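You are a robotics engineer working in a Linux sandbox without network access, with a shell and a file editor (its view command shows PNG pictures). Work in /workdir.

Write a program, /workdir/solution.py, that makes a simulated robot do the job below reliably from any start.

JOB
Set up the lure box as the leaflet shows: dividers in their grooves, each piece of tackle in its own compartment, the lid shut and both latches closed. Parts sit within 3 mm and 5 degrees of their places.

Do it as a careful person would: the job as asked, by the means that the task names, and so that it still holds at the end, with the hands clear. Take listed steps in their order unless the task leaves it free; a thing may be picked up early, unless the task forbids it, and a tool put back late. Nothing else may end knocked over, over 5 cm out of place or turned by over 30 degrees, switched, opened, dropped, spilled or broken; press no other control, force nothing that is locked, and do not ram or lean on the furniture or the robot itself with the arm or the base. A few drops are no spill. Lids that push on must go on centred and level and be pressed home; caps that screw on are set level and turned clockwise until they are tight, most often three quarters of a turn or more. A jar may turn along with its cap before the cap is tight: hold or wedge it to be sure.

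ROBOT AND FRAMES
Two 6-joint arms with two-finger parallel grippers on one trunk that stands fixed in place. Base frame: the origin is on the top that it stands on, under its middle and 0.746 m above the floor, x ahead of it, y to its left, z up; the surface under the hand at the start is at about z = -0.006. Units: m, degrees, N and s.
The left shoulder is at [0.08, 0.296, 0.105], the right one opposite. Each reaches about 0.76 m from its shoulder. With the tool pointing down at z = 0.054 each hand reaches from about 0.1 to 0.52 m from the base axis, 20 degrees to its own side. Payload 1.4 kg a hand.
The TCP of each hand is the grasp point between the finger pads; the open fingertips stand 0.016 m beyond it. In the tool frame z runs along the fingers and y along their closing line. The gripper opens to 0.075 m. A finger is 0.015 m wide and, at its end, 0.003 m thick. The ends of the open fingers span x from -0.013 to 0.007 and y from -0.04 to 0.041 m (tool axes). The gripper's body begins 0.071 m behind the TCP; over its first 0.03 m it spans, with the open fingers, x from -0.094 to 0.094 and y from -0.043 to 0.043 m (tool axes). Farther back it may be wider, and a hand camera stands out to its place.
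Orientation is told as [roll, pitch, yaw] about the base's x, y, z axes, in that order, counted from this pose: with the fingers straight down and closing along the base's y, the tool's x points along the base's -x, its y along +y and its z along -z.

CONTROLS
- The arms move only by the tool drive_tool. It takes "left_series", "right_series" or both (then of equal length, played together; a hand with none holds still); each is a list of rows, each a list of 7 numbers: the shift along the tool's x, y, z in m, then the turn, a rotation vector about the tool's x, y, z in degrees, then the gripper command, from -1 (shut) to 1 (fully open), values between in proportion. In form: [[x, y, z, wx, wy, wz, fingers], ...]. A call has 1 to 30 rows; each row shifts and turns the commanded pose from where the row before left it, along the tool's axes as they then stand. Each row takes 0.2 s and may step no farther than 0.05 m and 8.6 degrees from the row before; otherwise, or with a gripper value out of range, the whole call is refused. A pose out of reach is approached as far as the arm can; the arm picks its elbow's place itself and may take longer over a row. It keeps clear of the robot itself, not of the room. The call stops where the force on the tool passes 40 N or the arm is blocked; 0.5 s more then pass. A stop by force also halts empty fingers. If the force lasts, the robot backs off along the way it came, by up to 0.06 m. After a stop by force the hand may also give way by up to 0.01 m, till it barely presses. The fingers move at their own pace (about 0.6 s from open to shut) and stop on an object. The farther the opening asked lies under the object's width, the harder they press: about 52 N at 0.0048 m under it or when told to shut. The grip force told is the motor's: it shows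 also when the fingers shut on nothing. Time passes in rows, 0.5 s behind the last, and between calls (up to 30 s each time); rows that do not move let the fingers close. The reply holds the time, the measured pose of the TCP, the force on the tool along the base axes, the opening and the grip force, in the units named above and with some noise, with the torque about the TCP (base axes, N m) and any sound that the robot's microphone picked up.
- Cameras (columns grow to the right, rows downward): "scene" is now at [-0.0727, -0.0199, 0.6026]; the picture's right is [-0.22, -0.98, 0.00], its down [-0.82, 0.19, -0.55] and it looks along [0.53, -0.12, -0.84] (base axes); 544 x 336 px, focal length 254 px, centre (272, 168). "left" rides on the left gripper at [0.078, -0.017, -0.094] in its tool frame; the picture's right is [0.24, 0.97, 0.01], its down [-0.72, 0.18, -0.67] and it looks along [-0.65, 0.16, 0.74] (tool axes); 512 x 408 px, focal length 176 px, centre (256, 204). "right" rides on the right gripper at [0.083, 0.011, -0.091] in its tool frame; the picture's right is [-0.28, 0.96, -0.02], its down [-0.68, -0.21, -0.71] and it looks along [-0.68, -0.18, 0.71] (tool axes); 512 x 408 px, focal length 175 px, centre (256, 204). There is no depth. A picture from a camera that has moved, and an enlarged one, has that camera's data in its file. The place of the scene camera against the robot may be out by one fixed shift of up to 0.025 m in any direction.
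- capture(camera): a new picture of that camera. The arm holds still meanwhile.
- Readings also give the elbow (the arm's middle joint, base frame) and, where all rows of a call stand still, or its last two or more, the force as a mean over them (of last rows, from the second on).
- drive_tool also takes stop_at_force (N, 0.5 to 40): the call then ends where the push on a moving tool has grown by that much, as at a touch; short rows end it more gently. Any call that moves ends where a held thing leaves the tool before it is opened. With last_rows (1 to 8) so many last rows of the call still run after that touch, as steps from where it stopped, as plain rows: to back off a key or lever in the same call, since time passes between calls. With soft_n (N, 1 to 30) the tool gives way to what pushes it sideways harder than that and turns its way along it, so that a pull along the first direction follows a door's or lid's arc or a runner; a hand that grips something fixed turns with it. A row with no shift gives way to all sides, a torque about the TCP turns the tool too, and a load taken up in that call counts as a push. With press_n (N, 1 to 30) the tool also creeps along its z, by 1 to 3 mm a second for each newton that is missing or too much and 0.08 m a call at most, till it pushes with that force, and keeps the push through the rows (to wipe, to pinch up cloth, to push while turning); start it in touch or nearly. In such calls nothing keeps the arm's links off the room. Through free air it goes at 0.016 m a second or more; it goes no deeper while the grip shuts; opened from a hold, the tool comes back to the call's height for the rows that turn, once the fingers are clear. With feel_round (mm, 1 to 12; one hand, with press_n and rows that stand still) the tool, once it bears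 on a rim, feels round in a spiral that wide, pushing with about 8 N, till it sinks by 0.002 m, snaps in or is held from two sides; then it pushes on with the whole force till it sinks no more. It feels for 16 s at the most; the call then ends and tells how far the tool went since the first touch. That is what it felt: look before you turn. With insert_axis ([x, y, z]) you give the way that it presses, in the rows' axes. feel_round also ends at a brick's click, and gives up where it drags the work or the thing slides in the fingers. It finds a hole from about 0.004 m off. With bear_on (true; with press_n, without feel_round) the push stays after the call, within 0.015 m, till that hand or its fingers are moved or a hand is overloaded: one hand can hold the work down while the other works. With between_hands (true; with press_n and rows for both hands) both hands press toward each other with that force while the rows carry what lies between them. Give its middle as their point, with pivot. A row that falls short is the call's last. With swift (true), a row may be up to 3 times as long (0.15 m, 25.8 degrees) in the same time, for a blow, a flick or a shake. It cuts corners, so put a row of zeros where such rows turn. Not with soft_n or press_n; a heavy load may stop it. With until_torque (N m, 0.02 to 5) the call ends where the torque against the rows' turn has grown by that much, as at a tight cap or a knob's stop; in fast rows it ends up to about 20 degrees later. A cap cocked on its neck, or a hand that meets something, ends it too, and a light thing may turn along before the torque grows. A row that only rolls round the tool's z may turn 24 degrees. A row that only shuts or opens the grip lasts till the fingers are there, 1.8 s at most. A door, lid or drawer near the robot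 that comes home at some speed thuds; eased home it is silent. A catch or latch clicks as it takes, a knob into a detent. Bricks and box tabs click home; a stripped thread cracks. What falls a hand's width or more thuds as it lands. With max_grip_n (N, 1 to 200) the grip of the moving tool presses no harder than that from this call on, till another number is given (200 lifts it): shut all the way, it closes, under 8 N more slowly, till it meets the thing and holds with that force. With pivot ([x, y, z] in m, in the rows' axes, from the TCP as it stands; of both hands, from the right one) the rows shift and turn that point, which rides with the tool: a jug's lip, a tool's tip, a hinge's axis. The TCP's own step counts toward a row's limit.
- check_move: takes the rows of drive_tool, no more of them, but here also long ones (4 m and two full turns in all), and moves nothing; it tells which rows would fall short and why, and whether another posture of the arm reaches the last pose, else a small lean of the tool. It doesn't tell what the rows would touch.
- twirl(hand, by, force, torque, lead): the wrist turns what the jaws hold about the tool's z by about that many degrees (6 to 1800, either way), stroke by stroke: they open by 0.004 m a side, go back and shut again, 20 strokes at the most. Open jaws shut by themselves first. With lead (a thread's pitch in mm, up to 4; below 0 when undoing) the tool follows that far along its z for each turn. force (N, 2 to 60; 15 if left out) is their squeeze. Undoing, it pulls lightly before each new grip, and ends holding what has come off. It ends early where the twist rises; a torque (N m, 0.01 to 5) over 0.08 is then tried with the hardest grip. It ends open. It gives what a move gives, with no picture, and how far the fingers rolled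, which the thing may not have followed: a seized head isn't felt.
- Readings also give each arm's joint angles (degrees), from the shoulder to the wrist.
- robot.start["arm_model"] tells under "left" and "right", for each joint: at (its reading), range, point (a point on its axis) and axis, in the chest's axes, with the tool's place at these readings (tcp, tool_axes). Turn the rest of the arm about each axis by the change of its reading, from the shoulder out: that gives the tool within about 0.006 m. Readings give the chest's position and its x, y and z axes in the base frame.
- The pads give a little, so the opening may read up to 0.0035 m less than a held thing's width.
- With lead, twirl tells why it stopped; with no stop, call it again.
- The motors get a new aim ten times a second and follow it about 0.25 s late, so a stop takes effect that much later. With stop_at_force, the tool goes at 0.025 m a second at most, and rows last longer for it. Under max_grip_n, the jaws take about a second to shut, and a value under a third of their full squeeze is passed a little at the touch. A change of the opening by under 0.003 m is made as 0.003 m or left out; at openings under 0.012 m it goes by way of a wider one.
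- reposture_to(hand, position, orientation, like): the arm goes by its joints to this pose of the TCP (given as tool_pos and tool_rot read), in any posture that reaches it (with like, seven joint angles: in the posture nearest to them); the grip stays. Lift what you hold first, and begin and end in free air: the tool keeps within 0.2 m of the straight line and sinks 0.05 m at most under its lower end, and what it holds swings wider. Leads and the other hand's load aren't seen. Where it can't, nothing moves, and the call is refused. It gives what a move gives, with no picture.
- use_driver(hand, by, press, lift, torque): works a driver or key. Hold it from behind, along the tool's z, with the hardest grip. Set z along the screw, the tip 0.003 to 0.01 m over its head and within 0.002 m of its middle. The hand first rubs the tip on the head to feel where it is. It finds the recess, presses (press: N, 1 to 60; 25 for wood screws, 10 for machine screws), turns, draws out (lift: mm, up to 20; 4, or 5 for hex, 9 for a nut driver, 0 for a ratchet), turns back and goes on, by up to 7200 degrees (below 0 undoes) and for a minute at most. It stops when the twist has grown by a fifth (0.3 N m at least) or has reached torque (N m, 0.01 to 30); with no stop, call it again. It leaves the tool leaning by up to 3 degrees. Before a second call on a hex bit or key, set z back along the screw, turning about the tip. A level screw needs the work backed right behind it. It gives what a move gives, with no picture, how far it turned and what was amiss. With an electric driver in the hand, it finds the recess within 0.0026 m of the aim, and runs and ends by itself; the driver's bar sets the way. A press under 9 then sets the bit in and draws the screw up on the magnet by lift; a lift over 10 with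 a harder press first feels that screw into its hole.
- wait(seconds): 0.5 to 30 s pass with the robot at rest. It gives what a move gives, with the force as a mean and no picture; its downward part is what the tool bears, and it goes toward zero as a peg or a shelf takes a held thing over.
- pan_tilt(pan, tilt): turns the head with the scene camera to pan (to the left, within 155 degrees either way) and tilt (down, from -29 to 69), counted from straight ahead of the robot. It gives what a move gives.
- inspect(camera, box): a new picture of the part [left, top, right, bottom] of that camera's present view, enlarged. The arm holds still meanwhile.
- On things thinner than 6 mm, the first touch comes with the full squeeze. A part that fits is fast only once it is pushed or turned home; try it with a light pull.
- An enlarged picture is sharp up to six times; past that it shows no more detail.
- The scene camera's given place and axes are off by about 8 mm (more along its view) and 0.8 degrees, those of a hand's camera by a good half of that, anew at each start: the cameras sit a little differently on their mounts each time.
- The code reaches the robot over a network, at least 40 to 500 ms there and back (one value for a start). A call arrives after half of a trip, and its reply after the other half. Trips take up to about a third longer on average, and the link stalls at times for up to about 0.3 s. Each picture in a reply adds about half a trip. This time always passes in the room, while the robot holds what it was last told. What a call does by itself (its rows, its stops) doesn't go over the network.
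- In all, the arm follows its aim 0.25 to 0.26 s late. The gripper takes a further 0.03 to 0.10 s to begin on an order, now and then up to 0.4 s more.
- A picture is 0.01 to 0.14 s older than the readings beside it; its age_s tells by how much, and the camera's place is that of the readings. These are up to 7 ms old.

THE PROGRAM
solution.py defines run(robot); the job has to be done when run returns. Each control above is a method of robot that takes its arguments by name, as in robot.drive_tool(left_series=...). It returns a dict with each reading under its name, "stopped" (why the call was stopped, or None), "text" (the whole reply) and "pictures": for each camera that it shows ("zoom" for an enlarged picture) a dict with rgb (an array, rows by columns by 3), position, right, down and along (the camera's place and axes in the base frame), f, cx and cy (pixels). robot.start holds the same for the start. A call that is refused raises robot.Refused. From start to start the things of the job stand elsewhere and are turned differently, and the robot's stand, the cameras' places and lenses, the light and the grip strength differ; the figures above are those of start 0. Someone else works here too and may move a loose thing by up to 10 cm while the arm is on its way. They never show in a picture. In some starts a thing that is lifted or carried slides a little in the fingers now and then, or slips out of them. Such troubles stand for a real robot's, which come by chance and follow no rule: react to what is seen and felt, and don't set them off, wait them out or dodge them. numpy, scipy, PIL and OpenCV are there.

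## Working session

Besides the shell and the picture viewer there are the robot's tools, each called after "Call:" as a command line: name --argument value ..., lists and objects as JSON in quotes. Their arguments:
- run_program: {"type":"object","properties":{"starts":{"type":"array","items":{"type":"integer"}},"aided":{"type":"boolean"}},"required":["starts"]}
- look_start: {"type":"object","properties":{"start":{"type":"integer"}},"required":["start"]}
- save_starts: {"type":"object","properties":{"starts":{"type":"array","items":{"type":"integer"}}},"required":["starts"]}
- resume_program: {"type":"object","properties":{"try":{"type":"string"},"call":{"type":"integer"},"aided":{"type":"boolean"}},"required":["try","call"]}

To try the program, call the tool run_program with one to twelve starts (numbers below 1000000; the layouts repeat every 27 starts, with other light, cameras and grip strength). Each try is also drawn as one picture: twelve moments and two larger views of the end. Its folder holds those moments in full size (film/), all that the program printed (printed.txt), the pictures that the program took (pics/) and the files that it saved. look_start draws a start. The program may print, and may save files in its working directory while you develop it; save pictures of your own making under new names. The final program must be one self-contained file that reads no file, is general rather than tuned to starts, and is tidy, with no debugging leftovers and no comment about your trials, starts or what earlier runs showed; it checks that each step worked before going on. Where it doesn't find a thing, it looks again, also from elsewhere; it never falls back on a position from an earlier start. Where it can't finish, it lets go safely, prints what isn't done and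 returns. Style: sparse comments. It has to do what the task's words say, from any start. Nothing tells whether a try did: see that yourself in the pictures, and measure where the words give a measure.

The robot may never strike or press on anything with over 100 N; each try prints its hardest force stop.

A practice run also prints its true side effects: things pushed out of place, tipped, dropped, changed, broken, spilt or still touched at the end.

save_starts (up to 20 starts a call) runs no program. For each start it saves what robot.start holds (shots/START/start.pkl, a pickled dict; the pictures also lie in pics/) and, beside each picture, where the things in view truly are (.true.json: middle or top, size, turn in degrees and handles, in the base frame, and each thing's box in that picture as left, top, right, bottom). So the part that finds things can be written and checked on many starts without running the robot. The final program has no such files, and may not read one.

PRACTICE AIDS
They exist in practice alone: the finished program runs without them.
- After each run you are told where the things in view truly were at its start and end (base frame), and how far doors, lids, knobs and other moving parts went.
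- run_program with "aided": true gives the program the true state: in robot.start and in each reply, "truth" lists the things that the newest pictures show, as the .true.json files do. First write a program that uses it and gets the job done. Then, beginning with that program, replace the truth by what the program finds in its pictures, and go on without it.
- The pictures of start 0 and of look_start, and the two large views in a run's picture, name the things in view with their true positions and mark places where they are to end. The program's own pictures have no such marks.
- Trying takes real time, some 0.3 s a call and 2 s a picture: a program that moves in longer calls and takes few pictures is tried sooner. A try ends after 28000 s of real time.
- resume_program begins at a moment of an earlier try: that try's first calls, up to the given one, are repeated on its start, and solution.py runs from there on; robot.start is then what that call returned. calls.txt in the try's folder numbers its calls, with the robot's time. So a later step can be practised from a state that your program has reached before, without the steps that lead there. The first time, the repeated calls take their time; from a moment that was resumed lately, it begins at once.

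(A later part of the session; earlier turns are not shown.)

Call:
run_program --starts '[226,227,228,229,230,231,232,233,234]' --aided true

```text
start 226: the program ran to its end; ended at 1212 s after 793 calls; force stops 0; side effects: none; picture: runs/035_start226/film.png
truly, at the start (base frame, m): lure box middle [0.332, -0.058, 0.017], turned -45.0 degrees; divider middle [0.398, -0.317, 0.02], turned -8.0 degrees; divider middle [0.431, -0.322, 0.02], turned -8.0 degrees; divider middle [0.465, -0.327, 0.02], turned -8.0 degrees; divider middle [0.499, -0.332, 0.02], turned -8.0 degrees; divider middle [0.532, -0.336, 0.02], turned -8.0 degrees; divider middle [0.566, -0.341, 0.02], turned -8.0 degrees; split shot tub middle [0.499, -0.202, 0.009], turned -178.0 degrees; round bobber middle [0.652, -0.364, 0.012], turned 139.0 degrees; swivel tub middle [0.296, -0.335, 0.009], turned -121.0 degrees; leader spool middle [0.174, -0.187, 0.004], turned 37.0 degrees; small crankbait middle [0.038, -0.096, 0.004], turned 31.0 degrees; small crankbait middle [0.216, 0.207, 0.004], turned 123.0 degrees; small crankbait middle [0.18, 0.101, 0.004], turned 47.0 degrees; divider block middle [0.481, -0.329, 0.004], turned -8.0 degrees; right lure box latch middle [0.313, -0.184, 0.023], turned to 70.0 degrees (shut 0.0, open 70.0)
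truly, at the end (base frame, m): lure box middle [0.332, -0.056, 0.017], turned -45.0 degrees; divider middle [0.336, -0.115, 0.018], turned 135.0 degrees; divider middle [0.243, -0.021, 0.018], turned 135.0 degrees; divider middle [0.305, -0.083, 0.018], turned 135.0 degrees; divider middle [0.274, -0.053, 0.018], turned 135.0 degrees; divider middle [0.333, 0.007, 0.018], turned -45.0 degrees; divider middle [0.395, -0.056, 0.018], turned -45.0 degrees; round bobber middle [0.228, -0.007, 0.016], turned -12.0 degrees; split shot tub middle [0.259, -0.036, 0.013], turned 136.0 degrees; round bobber middle [0.289, -0.068, 0.016], turned 121.0 degrees; swivel tub middle [0.321, -0.099, 0.013], turned -166.0 degrees; leader spool middle [0.369, -0.145, 0.008], turned 81.0 degrees; small crankbait middle [0.302, 0.036, 0.008], turned -46.0 degrees; small crankbait middle [0.365, -0.028, 0.008], turned -43.0 degrees; small crankbait middle [0.425, -0.089, 0.008], turned -44.0 degrees
truly, parts that move: right lure box latch turns from 0 (shut) to 70 (open) degrees: 70 at the start, -0 to 70 on the way, -0 at the end; lure box lid turns from 0 (shut) to 130 (open) degrees: 130 at the start, 100.9 to 130 on the way, 101.1 at the end; left lure box latch turns from 0 (shut) to 70 (open) degrees: 70 at the start, -0 to 70 on the way, -0 at the end
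END 1051 87 318

start 227: the program ran to its end; ended at 1305 s after 919 calls; force stops 0; side effects: none; picture: runs/035_start227/film.png
truly, at the start (base frame, m): lure box middle [0.437, -0.117, 0.016], turned 41.0 degrees; divider middle [0.485, -0.335, 0.019], turned -88.0 degrees; divider middle [0.486, -0.369, 0.019], turned -88.0 degrees; divider middle [0.487, -0.403, 0.019], turned -88.0 degrees; divider middle [0.488, -0.437, 0.019], turned -88.0 degrees; divider middle [0.489, -0.471, 0.019], turned -88.0 degrees; divider middle [0.49, -0.505, 0.019], turned -88.0 degrees; round bobber middle [0.579, -0.604, 0.011], turned -54.0 degrees; split shot tub middle [0.36, -0.474, 0.008], turned -163.0 degrees; round bobber middle [0.182, -0.203, 0.011], turned 144.0 degrees; swivel tub middle [0.557, -0.375, 0.008], turned -126.0 degrees; leader spool middle [0.59, -0.283, 0.003], turned 156.0 degrees; small crankbait middle [0.279, -0.024, 0.003], turned 157.0 degrees; small crankbait middle [0.209, -0.057, 0.003], turned -31.0 degrees; small crankbait middle [0.129, -0.034, 0.003], turned -70.0 degrees; lure box lid middle [0.341, -0.005, 0.105], turned to 130.0 degrees (shut 0.0, open 130.0)
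truly, at the end (base frame, m): lure box middle [0.461, -0.113, 0.016], turned 22.0 degrees; divider middle [0.404, -0.088, 0.017], turned 22.0 degrees; divider middle [0.395, -0.182, 0.017], turned -158.0 degrees; divider middle [0.476, -0.149, 0.017], turned -158.0 degrees; divider middle [0.436, -0.166, 0.017], turned -158.0 degrees; divider middle [0.517, -0.132, 0.017], turned -158.0 degrees; divider middle [0.486, -0.055, 0.017], turned 22.0 degrees; round bobber middle [0.373, -0.19, 0.015], turned -19.0 degrees; split shot tub middle [0.415, -0.174, 0.012], turned -141.0 degrees; round bobber middle [0.455, -0.157, 0.015], turned 165.0 degrees; swivel tub middle [0.496, -0.14, 0.012], turned -103.0 degrees; leader spool middle [0.558, -0.117, 0.007], turned 89.0 degrees; small crankbait middle [0.363, -0.106, 0.007], turned 22.0 degrees; small crankbait middle [0.445, -0.072, 0.007], turned 22.0 degrees; small crankbait middle [0.526, -0.04, 0.007], turned 22.0 degrees
truly, parts that move: lure box lid turns from 0 (shut) to 130 (open) degrees: 130 at the start, 96.2 to 130 on the way, 96.2 at the end; left lure box latch turns from 0 (shut) to 70 (open) degrees: 70 at the start, -0 to 70 on the way, -0 at the end; right lure box latch turns from 0 (shut) to 70 (open) degrees: 70 at the start, -0 to 70 on the way, -0 at the end
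END 1185 95 319

start 228: the program ran to its end; ended at 2178 s after 1413 calls; force stops 0; side effects: none; picture: runs/035_start228/film.png
truly, at the start (base frame, m): lure box middle [0.278, 0.016, 0.02], turned -15.0 degrees; divider middle [0.434, -0.163, 0.023], turned 5.0 degrees; divider middle [0.467, -0.16, 0.023], turned 5.0 degrees; divider middle [0.501, -0.157, 0.023], turned 5.0 degrees; divider middle [0.535, -0.154, 0.023], turned 5.0 degrees; divider middle [0.569, -0.151, 0.023], turned 5.0 degrees; divider middle [0.603, -0.148, 0.023], turned 5.0 degrees; round bobber middle [0.502, -0.324, 0.015], turned 70.0 degrees; split shot tub middle [0.458, -0.297, 0.012], turned 46.0 degrees; round bobber middle [0.72, -0.185, 0.015], turned -35.0 degrees; swivel tub middle [0.141, 0.171, 0.012], turned 91.0 degrees; leader spool middle [0.344, -0.204, 0.007], turned -130.0 degrees; small crankbait middle [0.279, -0.199, 0.007], turned -121.0 degrees; small crankbait middle [-0.024, 0.106, 0.007], turned 157.0 degrees; small crankbait middle [0.102, -0.14, 0.007], turned 11.0 degrees; lure box lid middle [0.315, 0.158, 0.109], turned to 130.0 degrees (shut 0.0, open 130.0)
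truly, at the end (base frame, m): lure box middle [0.276, 0.015, 0.02], turned -15.0 degrees; divider middle [0.223, -0.012, 0.021], turned 165.0 degrees; divider middle [0.181, 0.0, 0.021], turned 165.0 degrees; divider middle [0.266, -0.023, 0.021], turned 165.0 degrees; divider middle [0.309, -0.034, 0.021], turned -15.0 degrees; divider middle [0.246, 0.069, 0.021], turned -15.0 degrees; divider middle [0.331, 0.047, 0.021], turned -15.0 degrees; round bobber middle [0.161, 0.005, 0.019], turned -123.0 degrees; split shot tub middle [0.202, -0.007, 0.016], turned 30.0 degrees; round bobber middle [0.247, -0.019, 0.019], turned 156.0 degrees; swivel tub middle [0.189, -0.103, 0.012], turned -56.0 degrees; leader spool middle [0.344, -0.204, 0.007], turned -130.0 degrees; small crankbait middle [0.279, -0.199, 0.007], turned -121.0 degrees; small crankbait middle [-0.024, 0.106, 0.007], turned 157.0 degrees; small crankbait middle [0.102, -0.14, 0.007], turned 11.0 degrees; lure box lid middle [0.314, 0.157, 0.109], turned to 130.0 degrees (shut 0.0, open 130.0)
truly, parts that move: lure box lid turns from 0 (shut) to 130 (open) degrees: 130 at the start, 130 to 130 on the way, 130 at the end; left lure box latch turns from 0 (shut) to 70 (open) degrees: 70 at the start, 70 to 70 on the way, 70 at the end; right lure box latch turns from 0 (shut) to 70 (open) degrees: 70 at the start, 70 to 70 on the way, 70 at the end
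Could not stow the swivel tub: the swivel tub is not where it was.
Not done: stow the swivel tub; stow the leader spool; stow the orange crankbait; stow the blue crankbait; stow the white crankbait; put the box back; put the divider block back; check the tackle; shut the lid; close the left latch; close the right latch.
END 1766 146 325

start 229: the program ran to its end; ended at 307 s after 195 calls; force stops 0; side effects: none; picture: runs/035_start229/film.png
truly, at the start (base frame, m): lure box middle [0.283, -0.579, 0.018], turned -93.0 degrees; divider middle [0.07, -0.755, 0.021], turned -113.0 degrees; divider middle [0.056, -0.786, 0.021], turned -113.0 degrees; divider middle [0.043, -0.817, 0.021], turned -113.0 degrees; divider middle [0.029, -0.848, 0.021], turned -113.0 degrees; divider middle [0.016, -0.88, 0.021], turned -113.0 degrees; divider middle [0.002, -0.911, 0.021], turned -113.0 degrees; round bobber middle [0.411, -0.738, 0.012], turned -3.0 degrees; split shot tub middle [0.333, -0.807, 0.009], turned 66.0 degrees; round bobber middle [0.166, -0.743, 0.012], turned 80.0 degrees; leader spool middle [0.229, -0.808, 0.004], turned -5.0 degrees; small crankbait middle [0.307, -0.39, 0.004], turned -166.0 degrees; small crankbait middle [0.102, -0.489, 0.004], turned 41.0 degrees; small crankbait middle [0.225, -0.251, 0.004], turned 117.0 degrees; lure lower shell middle [0.268, 0.277, 0.02], turned -96.0 degrees; treble hook middle [0.291, 0.459, 0.004], turned -102.0 degrees
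truly, at the end (base frame, m): lure box middle [0.283, -0.579, 0.018], turned -93.0 degrees; divider middle [0.07, -0.755, 0.021], turned -113.0 degrees; divider middle [0.056, -0.786, 0.021], turned -113.0 degrees; divider middle [0.043, -0.817, 0.021], turned -113.0 degrees; divider middle [0.029, -0.848, 0.021], turned -113.0 degrees; divider middle [0.016, -0.88, 0.021], turned -113.0 degrees; divider middle [0.002, -0.911, 0.021], turned -113.0 degrees; round bobber middle [0.166, -0.743, 0.012], turned 80.0 degrees; swivel tub middle [0.171, -0.379, 0.009], turned 85.0 degrees; leader spool middle [0.229, -0.808, 0.004], turned -5.0 degrees; small crankbait middle [0.307, -0.39, 0.004], turned -166.0 degrees; small crankbait middle [0.102, -0.489, 0.004], turned 41.0 degrees; small crankbait middle [0.225, -0.251, 0.004], turned 117.0 degrees; lure lower shell middle [0.268, 0.277, 0.02], turned -96.0 degrees; treble hook middle [0.291, 0.459, 0.004], turned -102.0 degrees; lead weight middle [0.314, 0.082, 0.007], turned -96.0 degrees
truly, parts that move: left lure box latch turns from 0 (shut) to 70 (open) degrees: 70 at the start, 70 to 70 on the way, 70 at the end; lure box lid turns from 0 (shut) to 130 (open) degrees: 130 at the start, 130 to 130 on the way, 130 at the end; right lure box latch turns from 0 (shut) to 70 (open) degrees: 70 at the start, 70 to 70 on the way, 70 at the end
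Could not fit divider 1: the fingers did not get hold of the divider.
Not done: fit divider 1; fit divider 2; fit divider 3; fit divider 4; fit divider 5; fit divider 6; check the dividers; stow the red bobber; stow the split shot tub; stow the yellow bobber; stow the swivel tub; stow the leader spool; stow the orange crankbait; stow the blue crankbait; stow the white crankbait; put the box back; put the divider block back; check the tackle; shut the lid; close the left latch; close the right latch.
END 253 54 384

start 230: the program ran to its end; ended at 956 s after 632 calls; force stops 0; side effects: none; picture: runs/035_start230/film.png
truly, at the start (base frame, m): lure box middle [0.365, -0.132, 0.014], turned -49.0 degrees; divider middle [0.353, -0.404, 0.017], turned -50.0 degrees; divider middle [0.366, -0.436, 0.017], turned -50.0 degrees; divider middle [0.397, -0.455, 0.017], turned -50.0 degrees; divider middle [0.419, -0.481, 0.017], turned -50.0 degrees; divider middle [0.44, -0.506, 0.017], turned -50.0 degrees; divider middle [0.463, -0.533, 0.017], turned -50.0 degrees; round bobber middle [0.561, -0.323, 0.009], turned 123.0 degrees; split shot tub middle [0.227, 0.006, 0.006], turned 20.0 degrees; round bobber middle [0.519, -0.439, 0.009], turned 95.0 degrees; swivel tub middle [0.649, -0.326, 0.006], turned 152.0 degrees; leader spool middle [0.228, -0.378, 0.001], turned 114.0 degrees; small crankbait middle [0.094, -0.071, 0.001], turned -152.0 degrees; small crankbait middle [0.231, 0.112, 0.001], turned -171.0 degrees; small crankbait middle [0.156, -0.218, 0.001], turned 2.0 degrees; lure box lid middle [0.476, -0.036, 0.103], turned to 130.0 degrees (shut 0.0, open 130.0)
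truly, at the end (base frame, m): lure box middle [0.365, -0.131, 0.014], turned -49.0 degrees; divider middle [0.307, -0.123, 0.015], turned -49.0 degrees; divider middle [0.336, -0.156, 0.015], turned -49.0 degrees; divider middle [0.371, -0.068, 0.015], turned -49.0 degrees; divider middle [0.278, -0.09, 0.015], turned 131.0 degrees; divider middle [0.365, -0.189, 0.015], turned 131.0 degrees; divider middle [0.428, -0.135, 0.015], turned -49.0 degrees; round bobber middle [0.265, -0.073, 0.013], turned -104.0 degrees; split shot tub middle [0.293, -0.108, 0.01], turned 152.0 degrees; round bobber middle [0.321, -0.141, 0.013], turned -133.0 degrees; swivel tub middle [0.35, -0.173, 0.01], turned 104.0 degrees; leader spool middle [0.395, -0.222, 0.005], turned 141.0 degrees; small crankbait middle [0.341, -0.038, 0.005], turned -51.0 degrees; small crankbait middle [0.399, -0.105, 0.005], turned -50.0 degrees; small crankbait middle [0.456, -0.169, 0.005], turned -49.0 degrees
truly, parts that move: lure box lid turns from 0 (shut) to 130 (open) degrees: 130 at the start, 89.5 to 130 on the way, 89.5 at the end; right lure box latch turns from 0 (shut) to 70 (open) degrees: 70 at the start, -0 to 70 on the way, -0 at the end; left lure box latch turns from 0 (shut) to 70 (open) degrees: 70 at the start, -0 to 70 on the way, -0 at the end
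END 918 70 323

start 231: the program ran to its end; ended at 735 s after 506 calls; force stops 0; side effects: none; picture: runs/035_start231/film.png
truly, at the start (base frame, m): lure box middle [0.332, -0.118, 0.016], turned -38.0 degrees; divider middle [0.422, -0.283, 0.019], turned -31.0 degrees; divider middle [0.451, -0.3, 0.019], turned -31.0 degrees; divider middle [0.48, -0.318, 0.019], turned -31.0 degrees; divider middle [0.509, -0.336, 0.019], turned -31.0 degrees; divider middle [0.538, -0.353, 0.019], turned -31.0 degrees; divider middle [0.567, -0.371, 0.019], turned -31.0 degrees; round bobber middle [0.223, -0.231, 0.011], turned -156.0 degrees; split shot tub middle [0.127, 0.075, 0.008], turned -57.0 degrees; round bobber middle [0.147, -0.239, 0.011], turned -139.0 degrees; swivel tub middle [0.537, -0.235, 0.008], turned -10.0 degrees; leader spool middle [0.427, -0.527, 0.003], turned 37.0 degrees; small crankbait middle [0.361, 0.073, 0.003], turned 115.0 degrees; small crankbait middle [0.175, 0.166, 0.003], turned -122.0 degrees; small crankbait middle [0.091, -0.15, 0.003], turned -87.0 degrees; right lure box latch middle [0.329, -0.245, 0.022], turned to 70.0 degrees (shut 0.0, open 70.0)
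truly, at the end (base frame, m): lure box middle [0.333, -0.118, 0.016], turned -38.0 degrees; divider middle [0.275, -0.122, 0.017], turned -38.0 degrees; divider middle [0.24, -0.096, 0.017], turned -38.0 degrees; divider middle [0.31, -0.149, 0.017], turned -38.0 degrees; divider middle [0.326, -0.056, 0.017], turned -37.0 degrees; divider middle [0.344, -0.176, 0.017], turned 142.0 degrees; divider middle [0.396, -0.109, 0.017], turned -38.0 degrees; round bobber middle [0.222, -0.083, 0.015], turned -87.0 degrees; split shot tub middle [0.258, -0.108, 0.012], turned -94.0 degrees; round bobber middle [0.292, -0.135, 0.015], turned -162.0 degrees; swivel tub middle [0.328, -0.161, 0.012], turned -47.0 degrees; leader spool middle [0.38, -0.202, 0.007], turned 74.0 degrees; small crankbait middle [0.361, 0.073, 0.003], turned 115.0 degrees; small crankbait middle [0.175, 0.166, 0.003], turned -122.0 degrees; small crankbait middle [0.091, -0.15, 0.003], turned -87.0 degrees; lure box lid middle [0.422, -0.002, 0.105], turned to 130.0 degrees (shut 0.0, open 130.0)
truly, parts that move: right lure box latch turns from 0 (shut) to 70 (open) degrees: 70 at the start, 70 to 70 on the way, 70 at the end; lure box lid turns from 0 (shut) to 130 (open) degrees: 130 at the start, 130 to 130 on the way, 130 at the end; left lure box latch turns from 0 (shut) to 70 (open) degrees: 70 at the start, 70 to 70 on the way, 70 at the end
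Could not stow the orange crankbait: the orange crankbait is out of reach.
Not done: stow the orange crankbait; stow the blue crankbait; stow the white crankbait; put the box back; put the divider block back; check the tackle; shut the lid; close the left latch; close the right latch.
END 716 75 324

start 232: the program ran to its end; ended at 940 s after 517 calls; force stops 0; side effects: none; picture: runs/035_start232/film.png
truly, at the start (base frame, m): lure box middle [0.314, -0.123, 0.022], turned -63.0 degrees; divider middle [0.227, -0.36, 0.024], turned -88.0 degrees; divider middle [0.242, -0.393, 0.025], turned -88.0 degrees; divider middle [0.244, -0.427, 0.025], turned -88.0 degrees; divider middle [0.245, -0.461, 0.025], turned -88.0 degrees; divider middle [0.262, -0.494, 0.025], turned -89.0 degrees; divider middle [0.247, -0.529, 0.025], turned -88.0 degrees; round bobber middle [0.044, -0.085, 0.016], turned -6.0 degrees; split shot tub middle [0.389, -0.494, 0.013], turned -177.0 degrees; round bobber middle [0.189, -0.185, 0.016], turned -149.0 degrees; swivel tub middle [0.436, -0.277, 0.013], turned 96.0 degrees; leader spool middle [0.52, -0.49, 0.008], turned -42.0 degrees; small crankbait middle [0.165, 0.09, 0.008], turned -20.0 degrees; small crankbait middle [0.275, 0.15, 0.008], turned 28.0 degrees; small crankbait middle [0.063, 0.14, 0.008], turned -164.0 degrees; divider block middle [0.244, -0.443, 0.008], turned -88.0 degrees
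truly, at the end (base frame, m): lure box middle [0.317, -0.135, 0.022], turned -65.0 degrees; divider middle [0.376, -0.156, 0.023], turned -65.0 degrees; divider middle [0.283, -0.151, 0.023], turned -65.0 degrees; divider middle [0.301, -0.191, 0.023], turned -65.0 degrees; divider middle [0.264, -0.111, 0.023], turned -65.0 degrees; divider middle [0.246, -0.07, 0.023], turned -65.0 degrees; divider middle [0.339, -0.076, 0.023], turned -65.0 degrees; round bobber middle [0.236, -0.052, 0.02], turned -134.0 degrees; split shot tub middle [0.387, -0.496, 0.013], turned -176.0 degrees; round bobber middle [0.189, -0.185, 0.016], turned -149.0 degrees; swivel tub middle [0.436, -0.277, 0.013], turned 96.0 degrees; leader spool middle [0.52, -0.49, 0.008], turned -42.0 degrees; small crankbait middle [0.165, 0.09, 0.008], turned -20.0 degrees; small crankbait middle [0.275, 0.15, 0.008], turned 28.0 degrees; small crankbait middle [0.063, 0.14, 0.008], turned -164.0 degrees; pine post middle [-0.119, -0.832, 0.016], turned -141.0 degrees
truly, parts that move: lure box lid turns from 0 (shut) to 130 (open) degrees: 130 at the start, 130 to 130 on the way, 130 at the end; right lure box latch turns from 0 (shut) to 70 (open) degrees: 70 at the start, 70 to 70 on the way, 70 at the end; left lure box latch turns from 0 (shut) to 70 (open) degrees: 70 at the start, 70 to 70 on the way, 70 at the end
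Could not stow the split shot tub: the fingers did not get hold of the split shot tub.
Not done: stow the split shot tub; stow the yellow bobber; stow the swivel tub; stow the leader spool; stow the orange crankbait; stow the blue crankbait; stow the white crankbait; put the box back; put the divider block back; check the tackle; shut the lid; close the left latch; close the right latch.
END 821 80 327

start 233: the program ran to its end; ended at 1218 s after 742 calls; force stops 0; side effects: none; picture: runs/035_start233/film.png
truly, at the start (base frame, m): lure box middle [0.427, -0.153, 0.015], turned -35.0 degrees; divider middle [0.547, -0.318, 0.018], turned -59.0 degrees; divider middle [0.565, -0.347, 0.018], turned -59.0 degrees; divider middle [0.582, -0.376, 0.018], turned -59.0 degrees; divider middle [0.6, -0.405, 0.018], turned -59.0 degrees; divider middle [0.617, -0.434, 0.018], turned -59.0 degrees; divider middle [0.635, -0.463, 0.018], turned -59.0 degrees; round bobber middle [0.358, -0.334, 0.01], turned -66.0 degrees; split shot tub middle [0.628, -0.214, 0.007], turned -109.0 degrees; round bobber middle [0.632, -0.304, 0.01], turned -78.0 degrees; swivel tub middle [0.112, -0.038, 0.007], turned -148.0 degrees; leader spool middle [0.723, -0.367, 0.002], turned -51.0 degrees; small crankbait middle [0.295, 0.037, 0.002], turned -35.0 degrees; small crankbait middle [0.183, 0.03, 0.002], turned -118.0 degrees; small crankbait middle [0.17, -0.16, 0.002], turned 86.0 degrees; lure box lid middle [0.512, -0.033, 0.104], turned to 130.0 degrees (shut 0.0, open 130.0)
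truly, at the end (base frame, m): lure box middle [0.431, -0.15, 0.015], turned -35.0 degrees; divider middle [0.338, -0.13, 0.016], turned -35.0 degrees; divider middle [0.373, -0.155, 0.016], turned -35.0 degrees; divider middle [0.41, -0.181, 0.016], turned -35.0 degrees; divider middle [0.446, -0.206, 0.016], turned -35.0 degrees; divider middle [0.422, -0.087, 0.016], turned -35.0 degrees; divider middle [0.493, -0.138, 0.016], turned -35.0 degrees; round bobber middle [0.318, -0.116, 0.014], turned -100.0 degrees; split shot tub middle [0.356, -0.142, 0.011], turned -158.0 degrees; round bobber middle [0.39, -0.167, 0.014], turned -141.0 degrees; swivel tub middle [0.429, -0.194, 0.011], turned 118.0 degrees; leader spool middle [0.482, -0.231, 0.006], turned 65.0 degrees; small crankbait middle [0.387, -0.065, 0.006], turned -36.0 degrees; small crankbait middle [0.456, -0.115, 0.006], turned -36.0 degrees; small crankbait middle [0.527, -0.166, 0.006], turned -36.0 degrees
truly, parts that move: lure box lid turns from 0 (shut) to 130 (open) degrees: 130 at the start, 82.1 to 130 on the way, 82.1 at the end; left lure box latch turns from 0 (shut) to 70 (open) degrees: 70 at the start, -0 to 70 on the way, -0 at the end; right lure box latch turns from 0 (shut) to 70 (open) degrees: 70 at the start, -0 to 70 on the way, -0 at the end
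END 1088 96 322

start 234: the program ran to its end; ended at 1000 s after 622 calls; force stops 0; side effects: none; picture: runs/035_start234/film.png
truly, at the start (base frame, m): lure box middle [0.322, -0.122, 0.014], turned -31.0 degrees; divider middle [0.44, -0.276, 0.017], turned -32.0 degrees; divider middle [0.469, -0.294, 0.017], turned -32.0 degrees; divider middle [0.498, -0.312, 0.017], turned -32.0 degrees; divider middle [0.527, -0.33, 0.017], turned -32.0 degrees; divider middle [0.556, -0.348, 0.017], turned -32.0 degrees; divider middle [0.588, -0.357, 0.017], turned -32.0 degrees; round bobber middle [0.577, -0.271, 0.009], turned -55.0 degrees; split shot tub middle [0.153, -0.18, 0.006], turned -27.0 degrees; round bobber middle [0.507, -0.202, 0.009], turned -48.0 degrees; swivel tub middle [0.561, -0.191, 0.006], turned 6.0 degrees; leader spool middle [0.461, -0.468, 0.001], turned -102.0 degrees; small crankbait middle [0.158, 0.064, 0.001], turned 6.0 degrees; small crankbait middle [0.06, -0.109, 0.001], turned -95.0 degrees; small crankbait middle [0.198, 0.121, 0.001], turned -41.0 degrees; right lure box latch middle [0.334, -0.249, 0.02], turned to 70.0 degrees (shut 0.0, open 70.0)
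truly, at the end (base frame, m): lure box middle [0.323, -0.121, 0.014], turned -31.0 degrees; divider middle [0.265, -0.131, 0.015], turned -31.0 degrees; divider middle [0.227, -0.108, 0.015], turned -31.0 degrees; divider middle [0.303, -0.153, 0.015], turned -32.0 degrees; divider middle [0.308, -0.06, 0.015], turned -31.0 degrees; divider middle [0.341, -0.176, 0.015], turned 149.0 degrees; divider middle [0.384, -0.105, 0.015], turned -31.0 degrees; round bobber middle [0.208, -0.096, 0.013], turned 93.0 degrees; split shot tub middle [0.245, -0.12, 0.01], turned -58.0 degrees; round bobber middle [0.283, -0.142, 0.013], turned -78.0 degrees; swivel tub middle [0.321, -0.165, 0.01], turned -40.0 degrees; leader spool middle [0.378, -0.199, 0.005], turned -74.0 degrees; small crankbait middle [0.27, -0.038, 0.005], turned -31.0 degrees; small crankbait middle [0.345, -0.085, 0.005], turned -31.0 degrees; small crankbait middle [0.42, -0.129, 0.005], turned -29.0 degrees
truly, parts that move: right lure box latch turns from 0 (shut) to 70 (open) degrees: 70 at the start, -0 to 70 on the way, -0 at the end; lure box lid turns from 0 (shut) to 130 (open) degrees: 130 at the start, 60.6 to 130 on the way, 60.6 at the end; left lure box latch turns from 0 (shut) to 70 (open) degrees: 70 at the start, 0 to 70 on the way, 0 at the end
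END 903 75 336
```

```bash
cd /workdir/dev; python3 st.py 035 | cut -c1-420; python3 - <<'E'
import cv2
im=cv2.imread('/workdir/runs/035_start234/film.png'); cv2.imwrite('/tmp/a.png',cv2.resize(im[600:,:640],None,fx=1.6,fy=1.6))
E
ls ../runs/035_start234/film | tr '\n' ' '; (OMP_NUM_THREADS=1 setsid python3 snap.py 035_start229 035_start231 035_start232 035_start228 >/dev/null 2>&1 &)
```

```text
226 790 | d6@200 SLIDE:rack  | sl@735 H:thud | ll@759 H:click+
227 916 | st@497 many | ls@523 SLIDE:box 8 | oc@571 SLIDE:box 6 | wc@711 T: crankbait is not where it was T:ot get hold of white crankbait+ many T:ot get hold of white crankbait++ | sl@863 H:thud | ll@882 H:click+
228 1410 | d5@170 SLIDE:rack  | yb@406 T:low bobber is not where it was many | st@558 T:swivel tub is not where it was+ many T:swivel tub is not where it was+ SHORT: T:swivel tub is not where it was SHORT: T:swivel tub is not where it was+++++ FAILED:
229 192 | d1@110 T:divider is not where it was T:rs did not get hold of divider+ many T:rs did not get hold of divider++ T:divider is not where it was T:rs did not get hold of divider T:divider is not where it was T:rs did not get hold of divider++ FAILED:
230 629 | sl@573 H:thud | ll@597 H:click+
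231 503 | oc@437 T: crankbait is not where it was NO: T:ange crankbait is out of reach NO: T:ange crankbait is out of reach many NO: T:ange crankbait is out of reach NO: T:ange crankbait is out of reach NO: T:ange crankbait is out of reach NO: T:ange crankbait is out of reach NO: T:ange crankbait is out of reach NO: T:ange crankbait is out of reach NO: T:ange crankbait is out of reach NO: T:ange crankbait is out of r
232 514 | d6@195 SLIDE:rack  | rb@243 T:e is no free way for right arm T:did not get hold of red bobber+ many T:red bobber is not where it was | st@445 T:not get hold of split shot tub++ many T:not get hold of split shot tub++++++++ FAILED:
233 739 | d6@211 SLIDE:rack  | ls@457 NO: | bb@639 SLIDE:rack  | sl@686 H:thud | ll@708 H:click+
234 619 | wc@509 T:ot get hold of white crankbait | sl@561 H:thud | ll@592 H:click+
00_0s.png 01_31s.png 02_84s.png 03_135s.png 04_205s.png 05_310s.png 06_407s.png 07_512s.png 08_597s.png 09_717s.png 10_862s.png 11_1000s.png 
```

View /tmp/a.png

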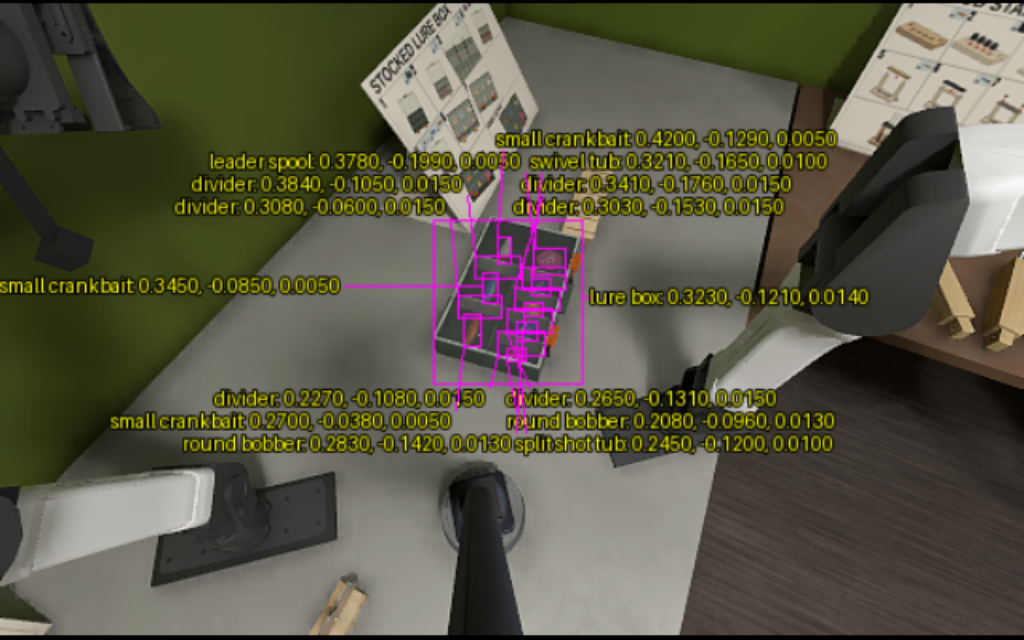

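```bash
cd /workdir; ls; ls dev | head -80; wc -l dev/p*.py; ls runs | tail -20
```

```text
dev
pics
runs
shots
solution.py
start0
armcal2.pkl
b1.py
b2.py
b3.py
b4.py
b5.py
b6.py
b7.py
bt.py
c1.pkl
c1.py
c2.py
c3.py
c4.pkl
c4.py
c4b.py
c5.pkl
c5.py
c6.py
c7.py
c8.py
c9.py
cx.pkl
d1.py
dbg.py
e1.py
e2.py
e3.py
e4.py
e5.py
e6.py
ed.py
f1.py
f2.py
fake.py
final.sh
fr.py
fr2.py
fr3.py
fr4.py
fr5.py
fr6.py
g1.py
g2.py
g3.py
g4.py
g5.py
g6.py
g7.py
g8.py
g9.py
h1.py
h2.py
h3.py
h4.py
h5.py
j1.py
j2.py
j3.py
k1.py
layouts.pkl
layouts.py
lib.py
logwrap.py
m1.py
m2.py
m3.py
m4.py
m5.py
m6.py
m7.py
m8.py
mk.sh
mont.py
old_p2.py
old_p2b.py
old_p7.py
p0_core.py
p1_body.py
p2_see.py
   175 dev/p0_core.py
    92 dev/p1_body.py
   102 dev/p2_see.py
   152 dev/p3_lines.py
   413 dev/p4_rig.py
   209 dev/p5_find.py
    84 dev/p5_match.py
   342 dev/p6_scene.py
   234 dev/p7_plan.py
   656 dev/p8_job.py
    22 dev/p9_run.py
    38 dev/probe2.py
  2519 total
033_start224
033_start238
033_start241
034_start216
034_start218
034_start219
034_start220
034_start222
034_start223
034_start224
034_start225
035_start226
035_start227
035_start228
035_start229
035_start230
035_start231
035_start232
035_start233
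035_start234
```

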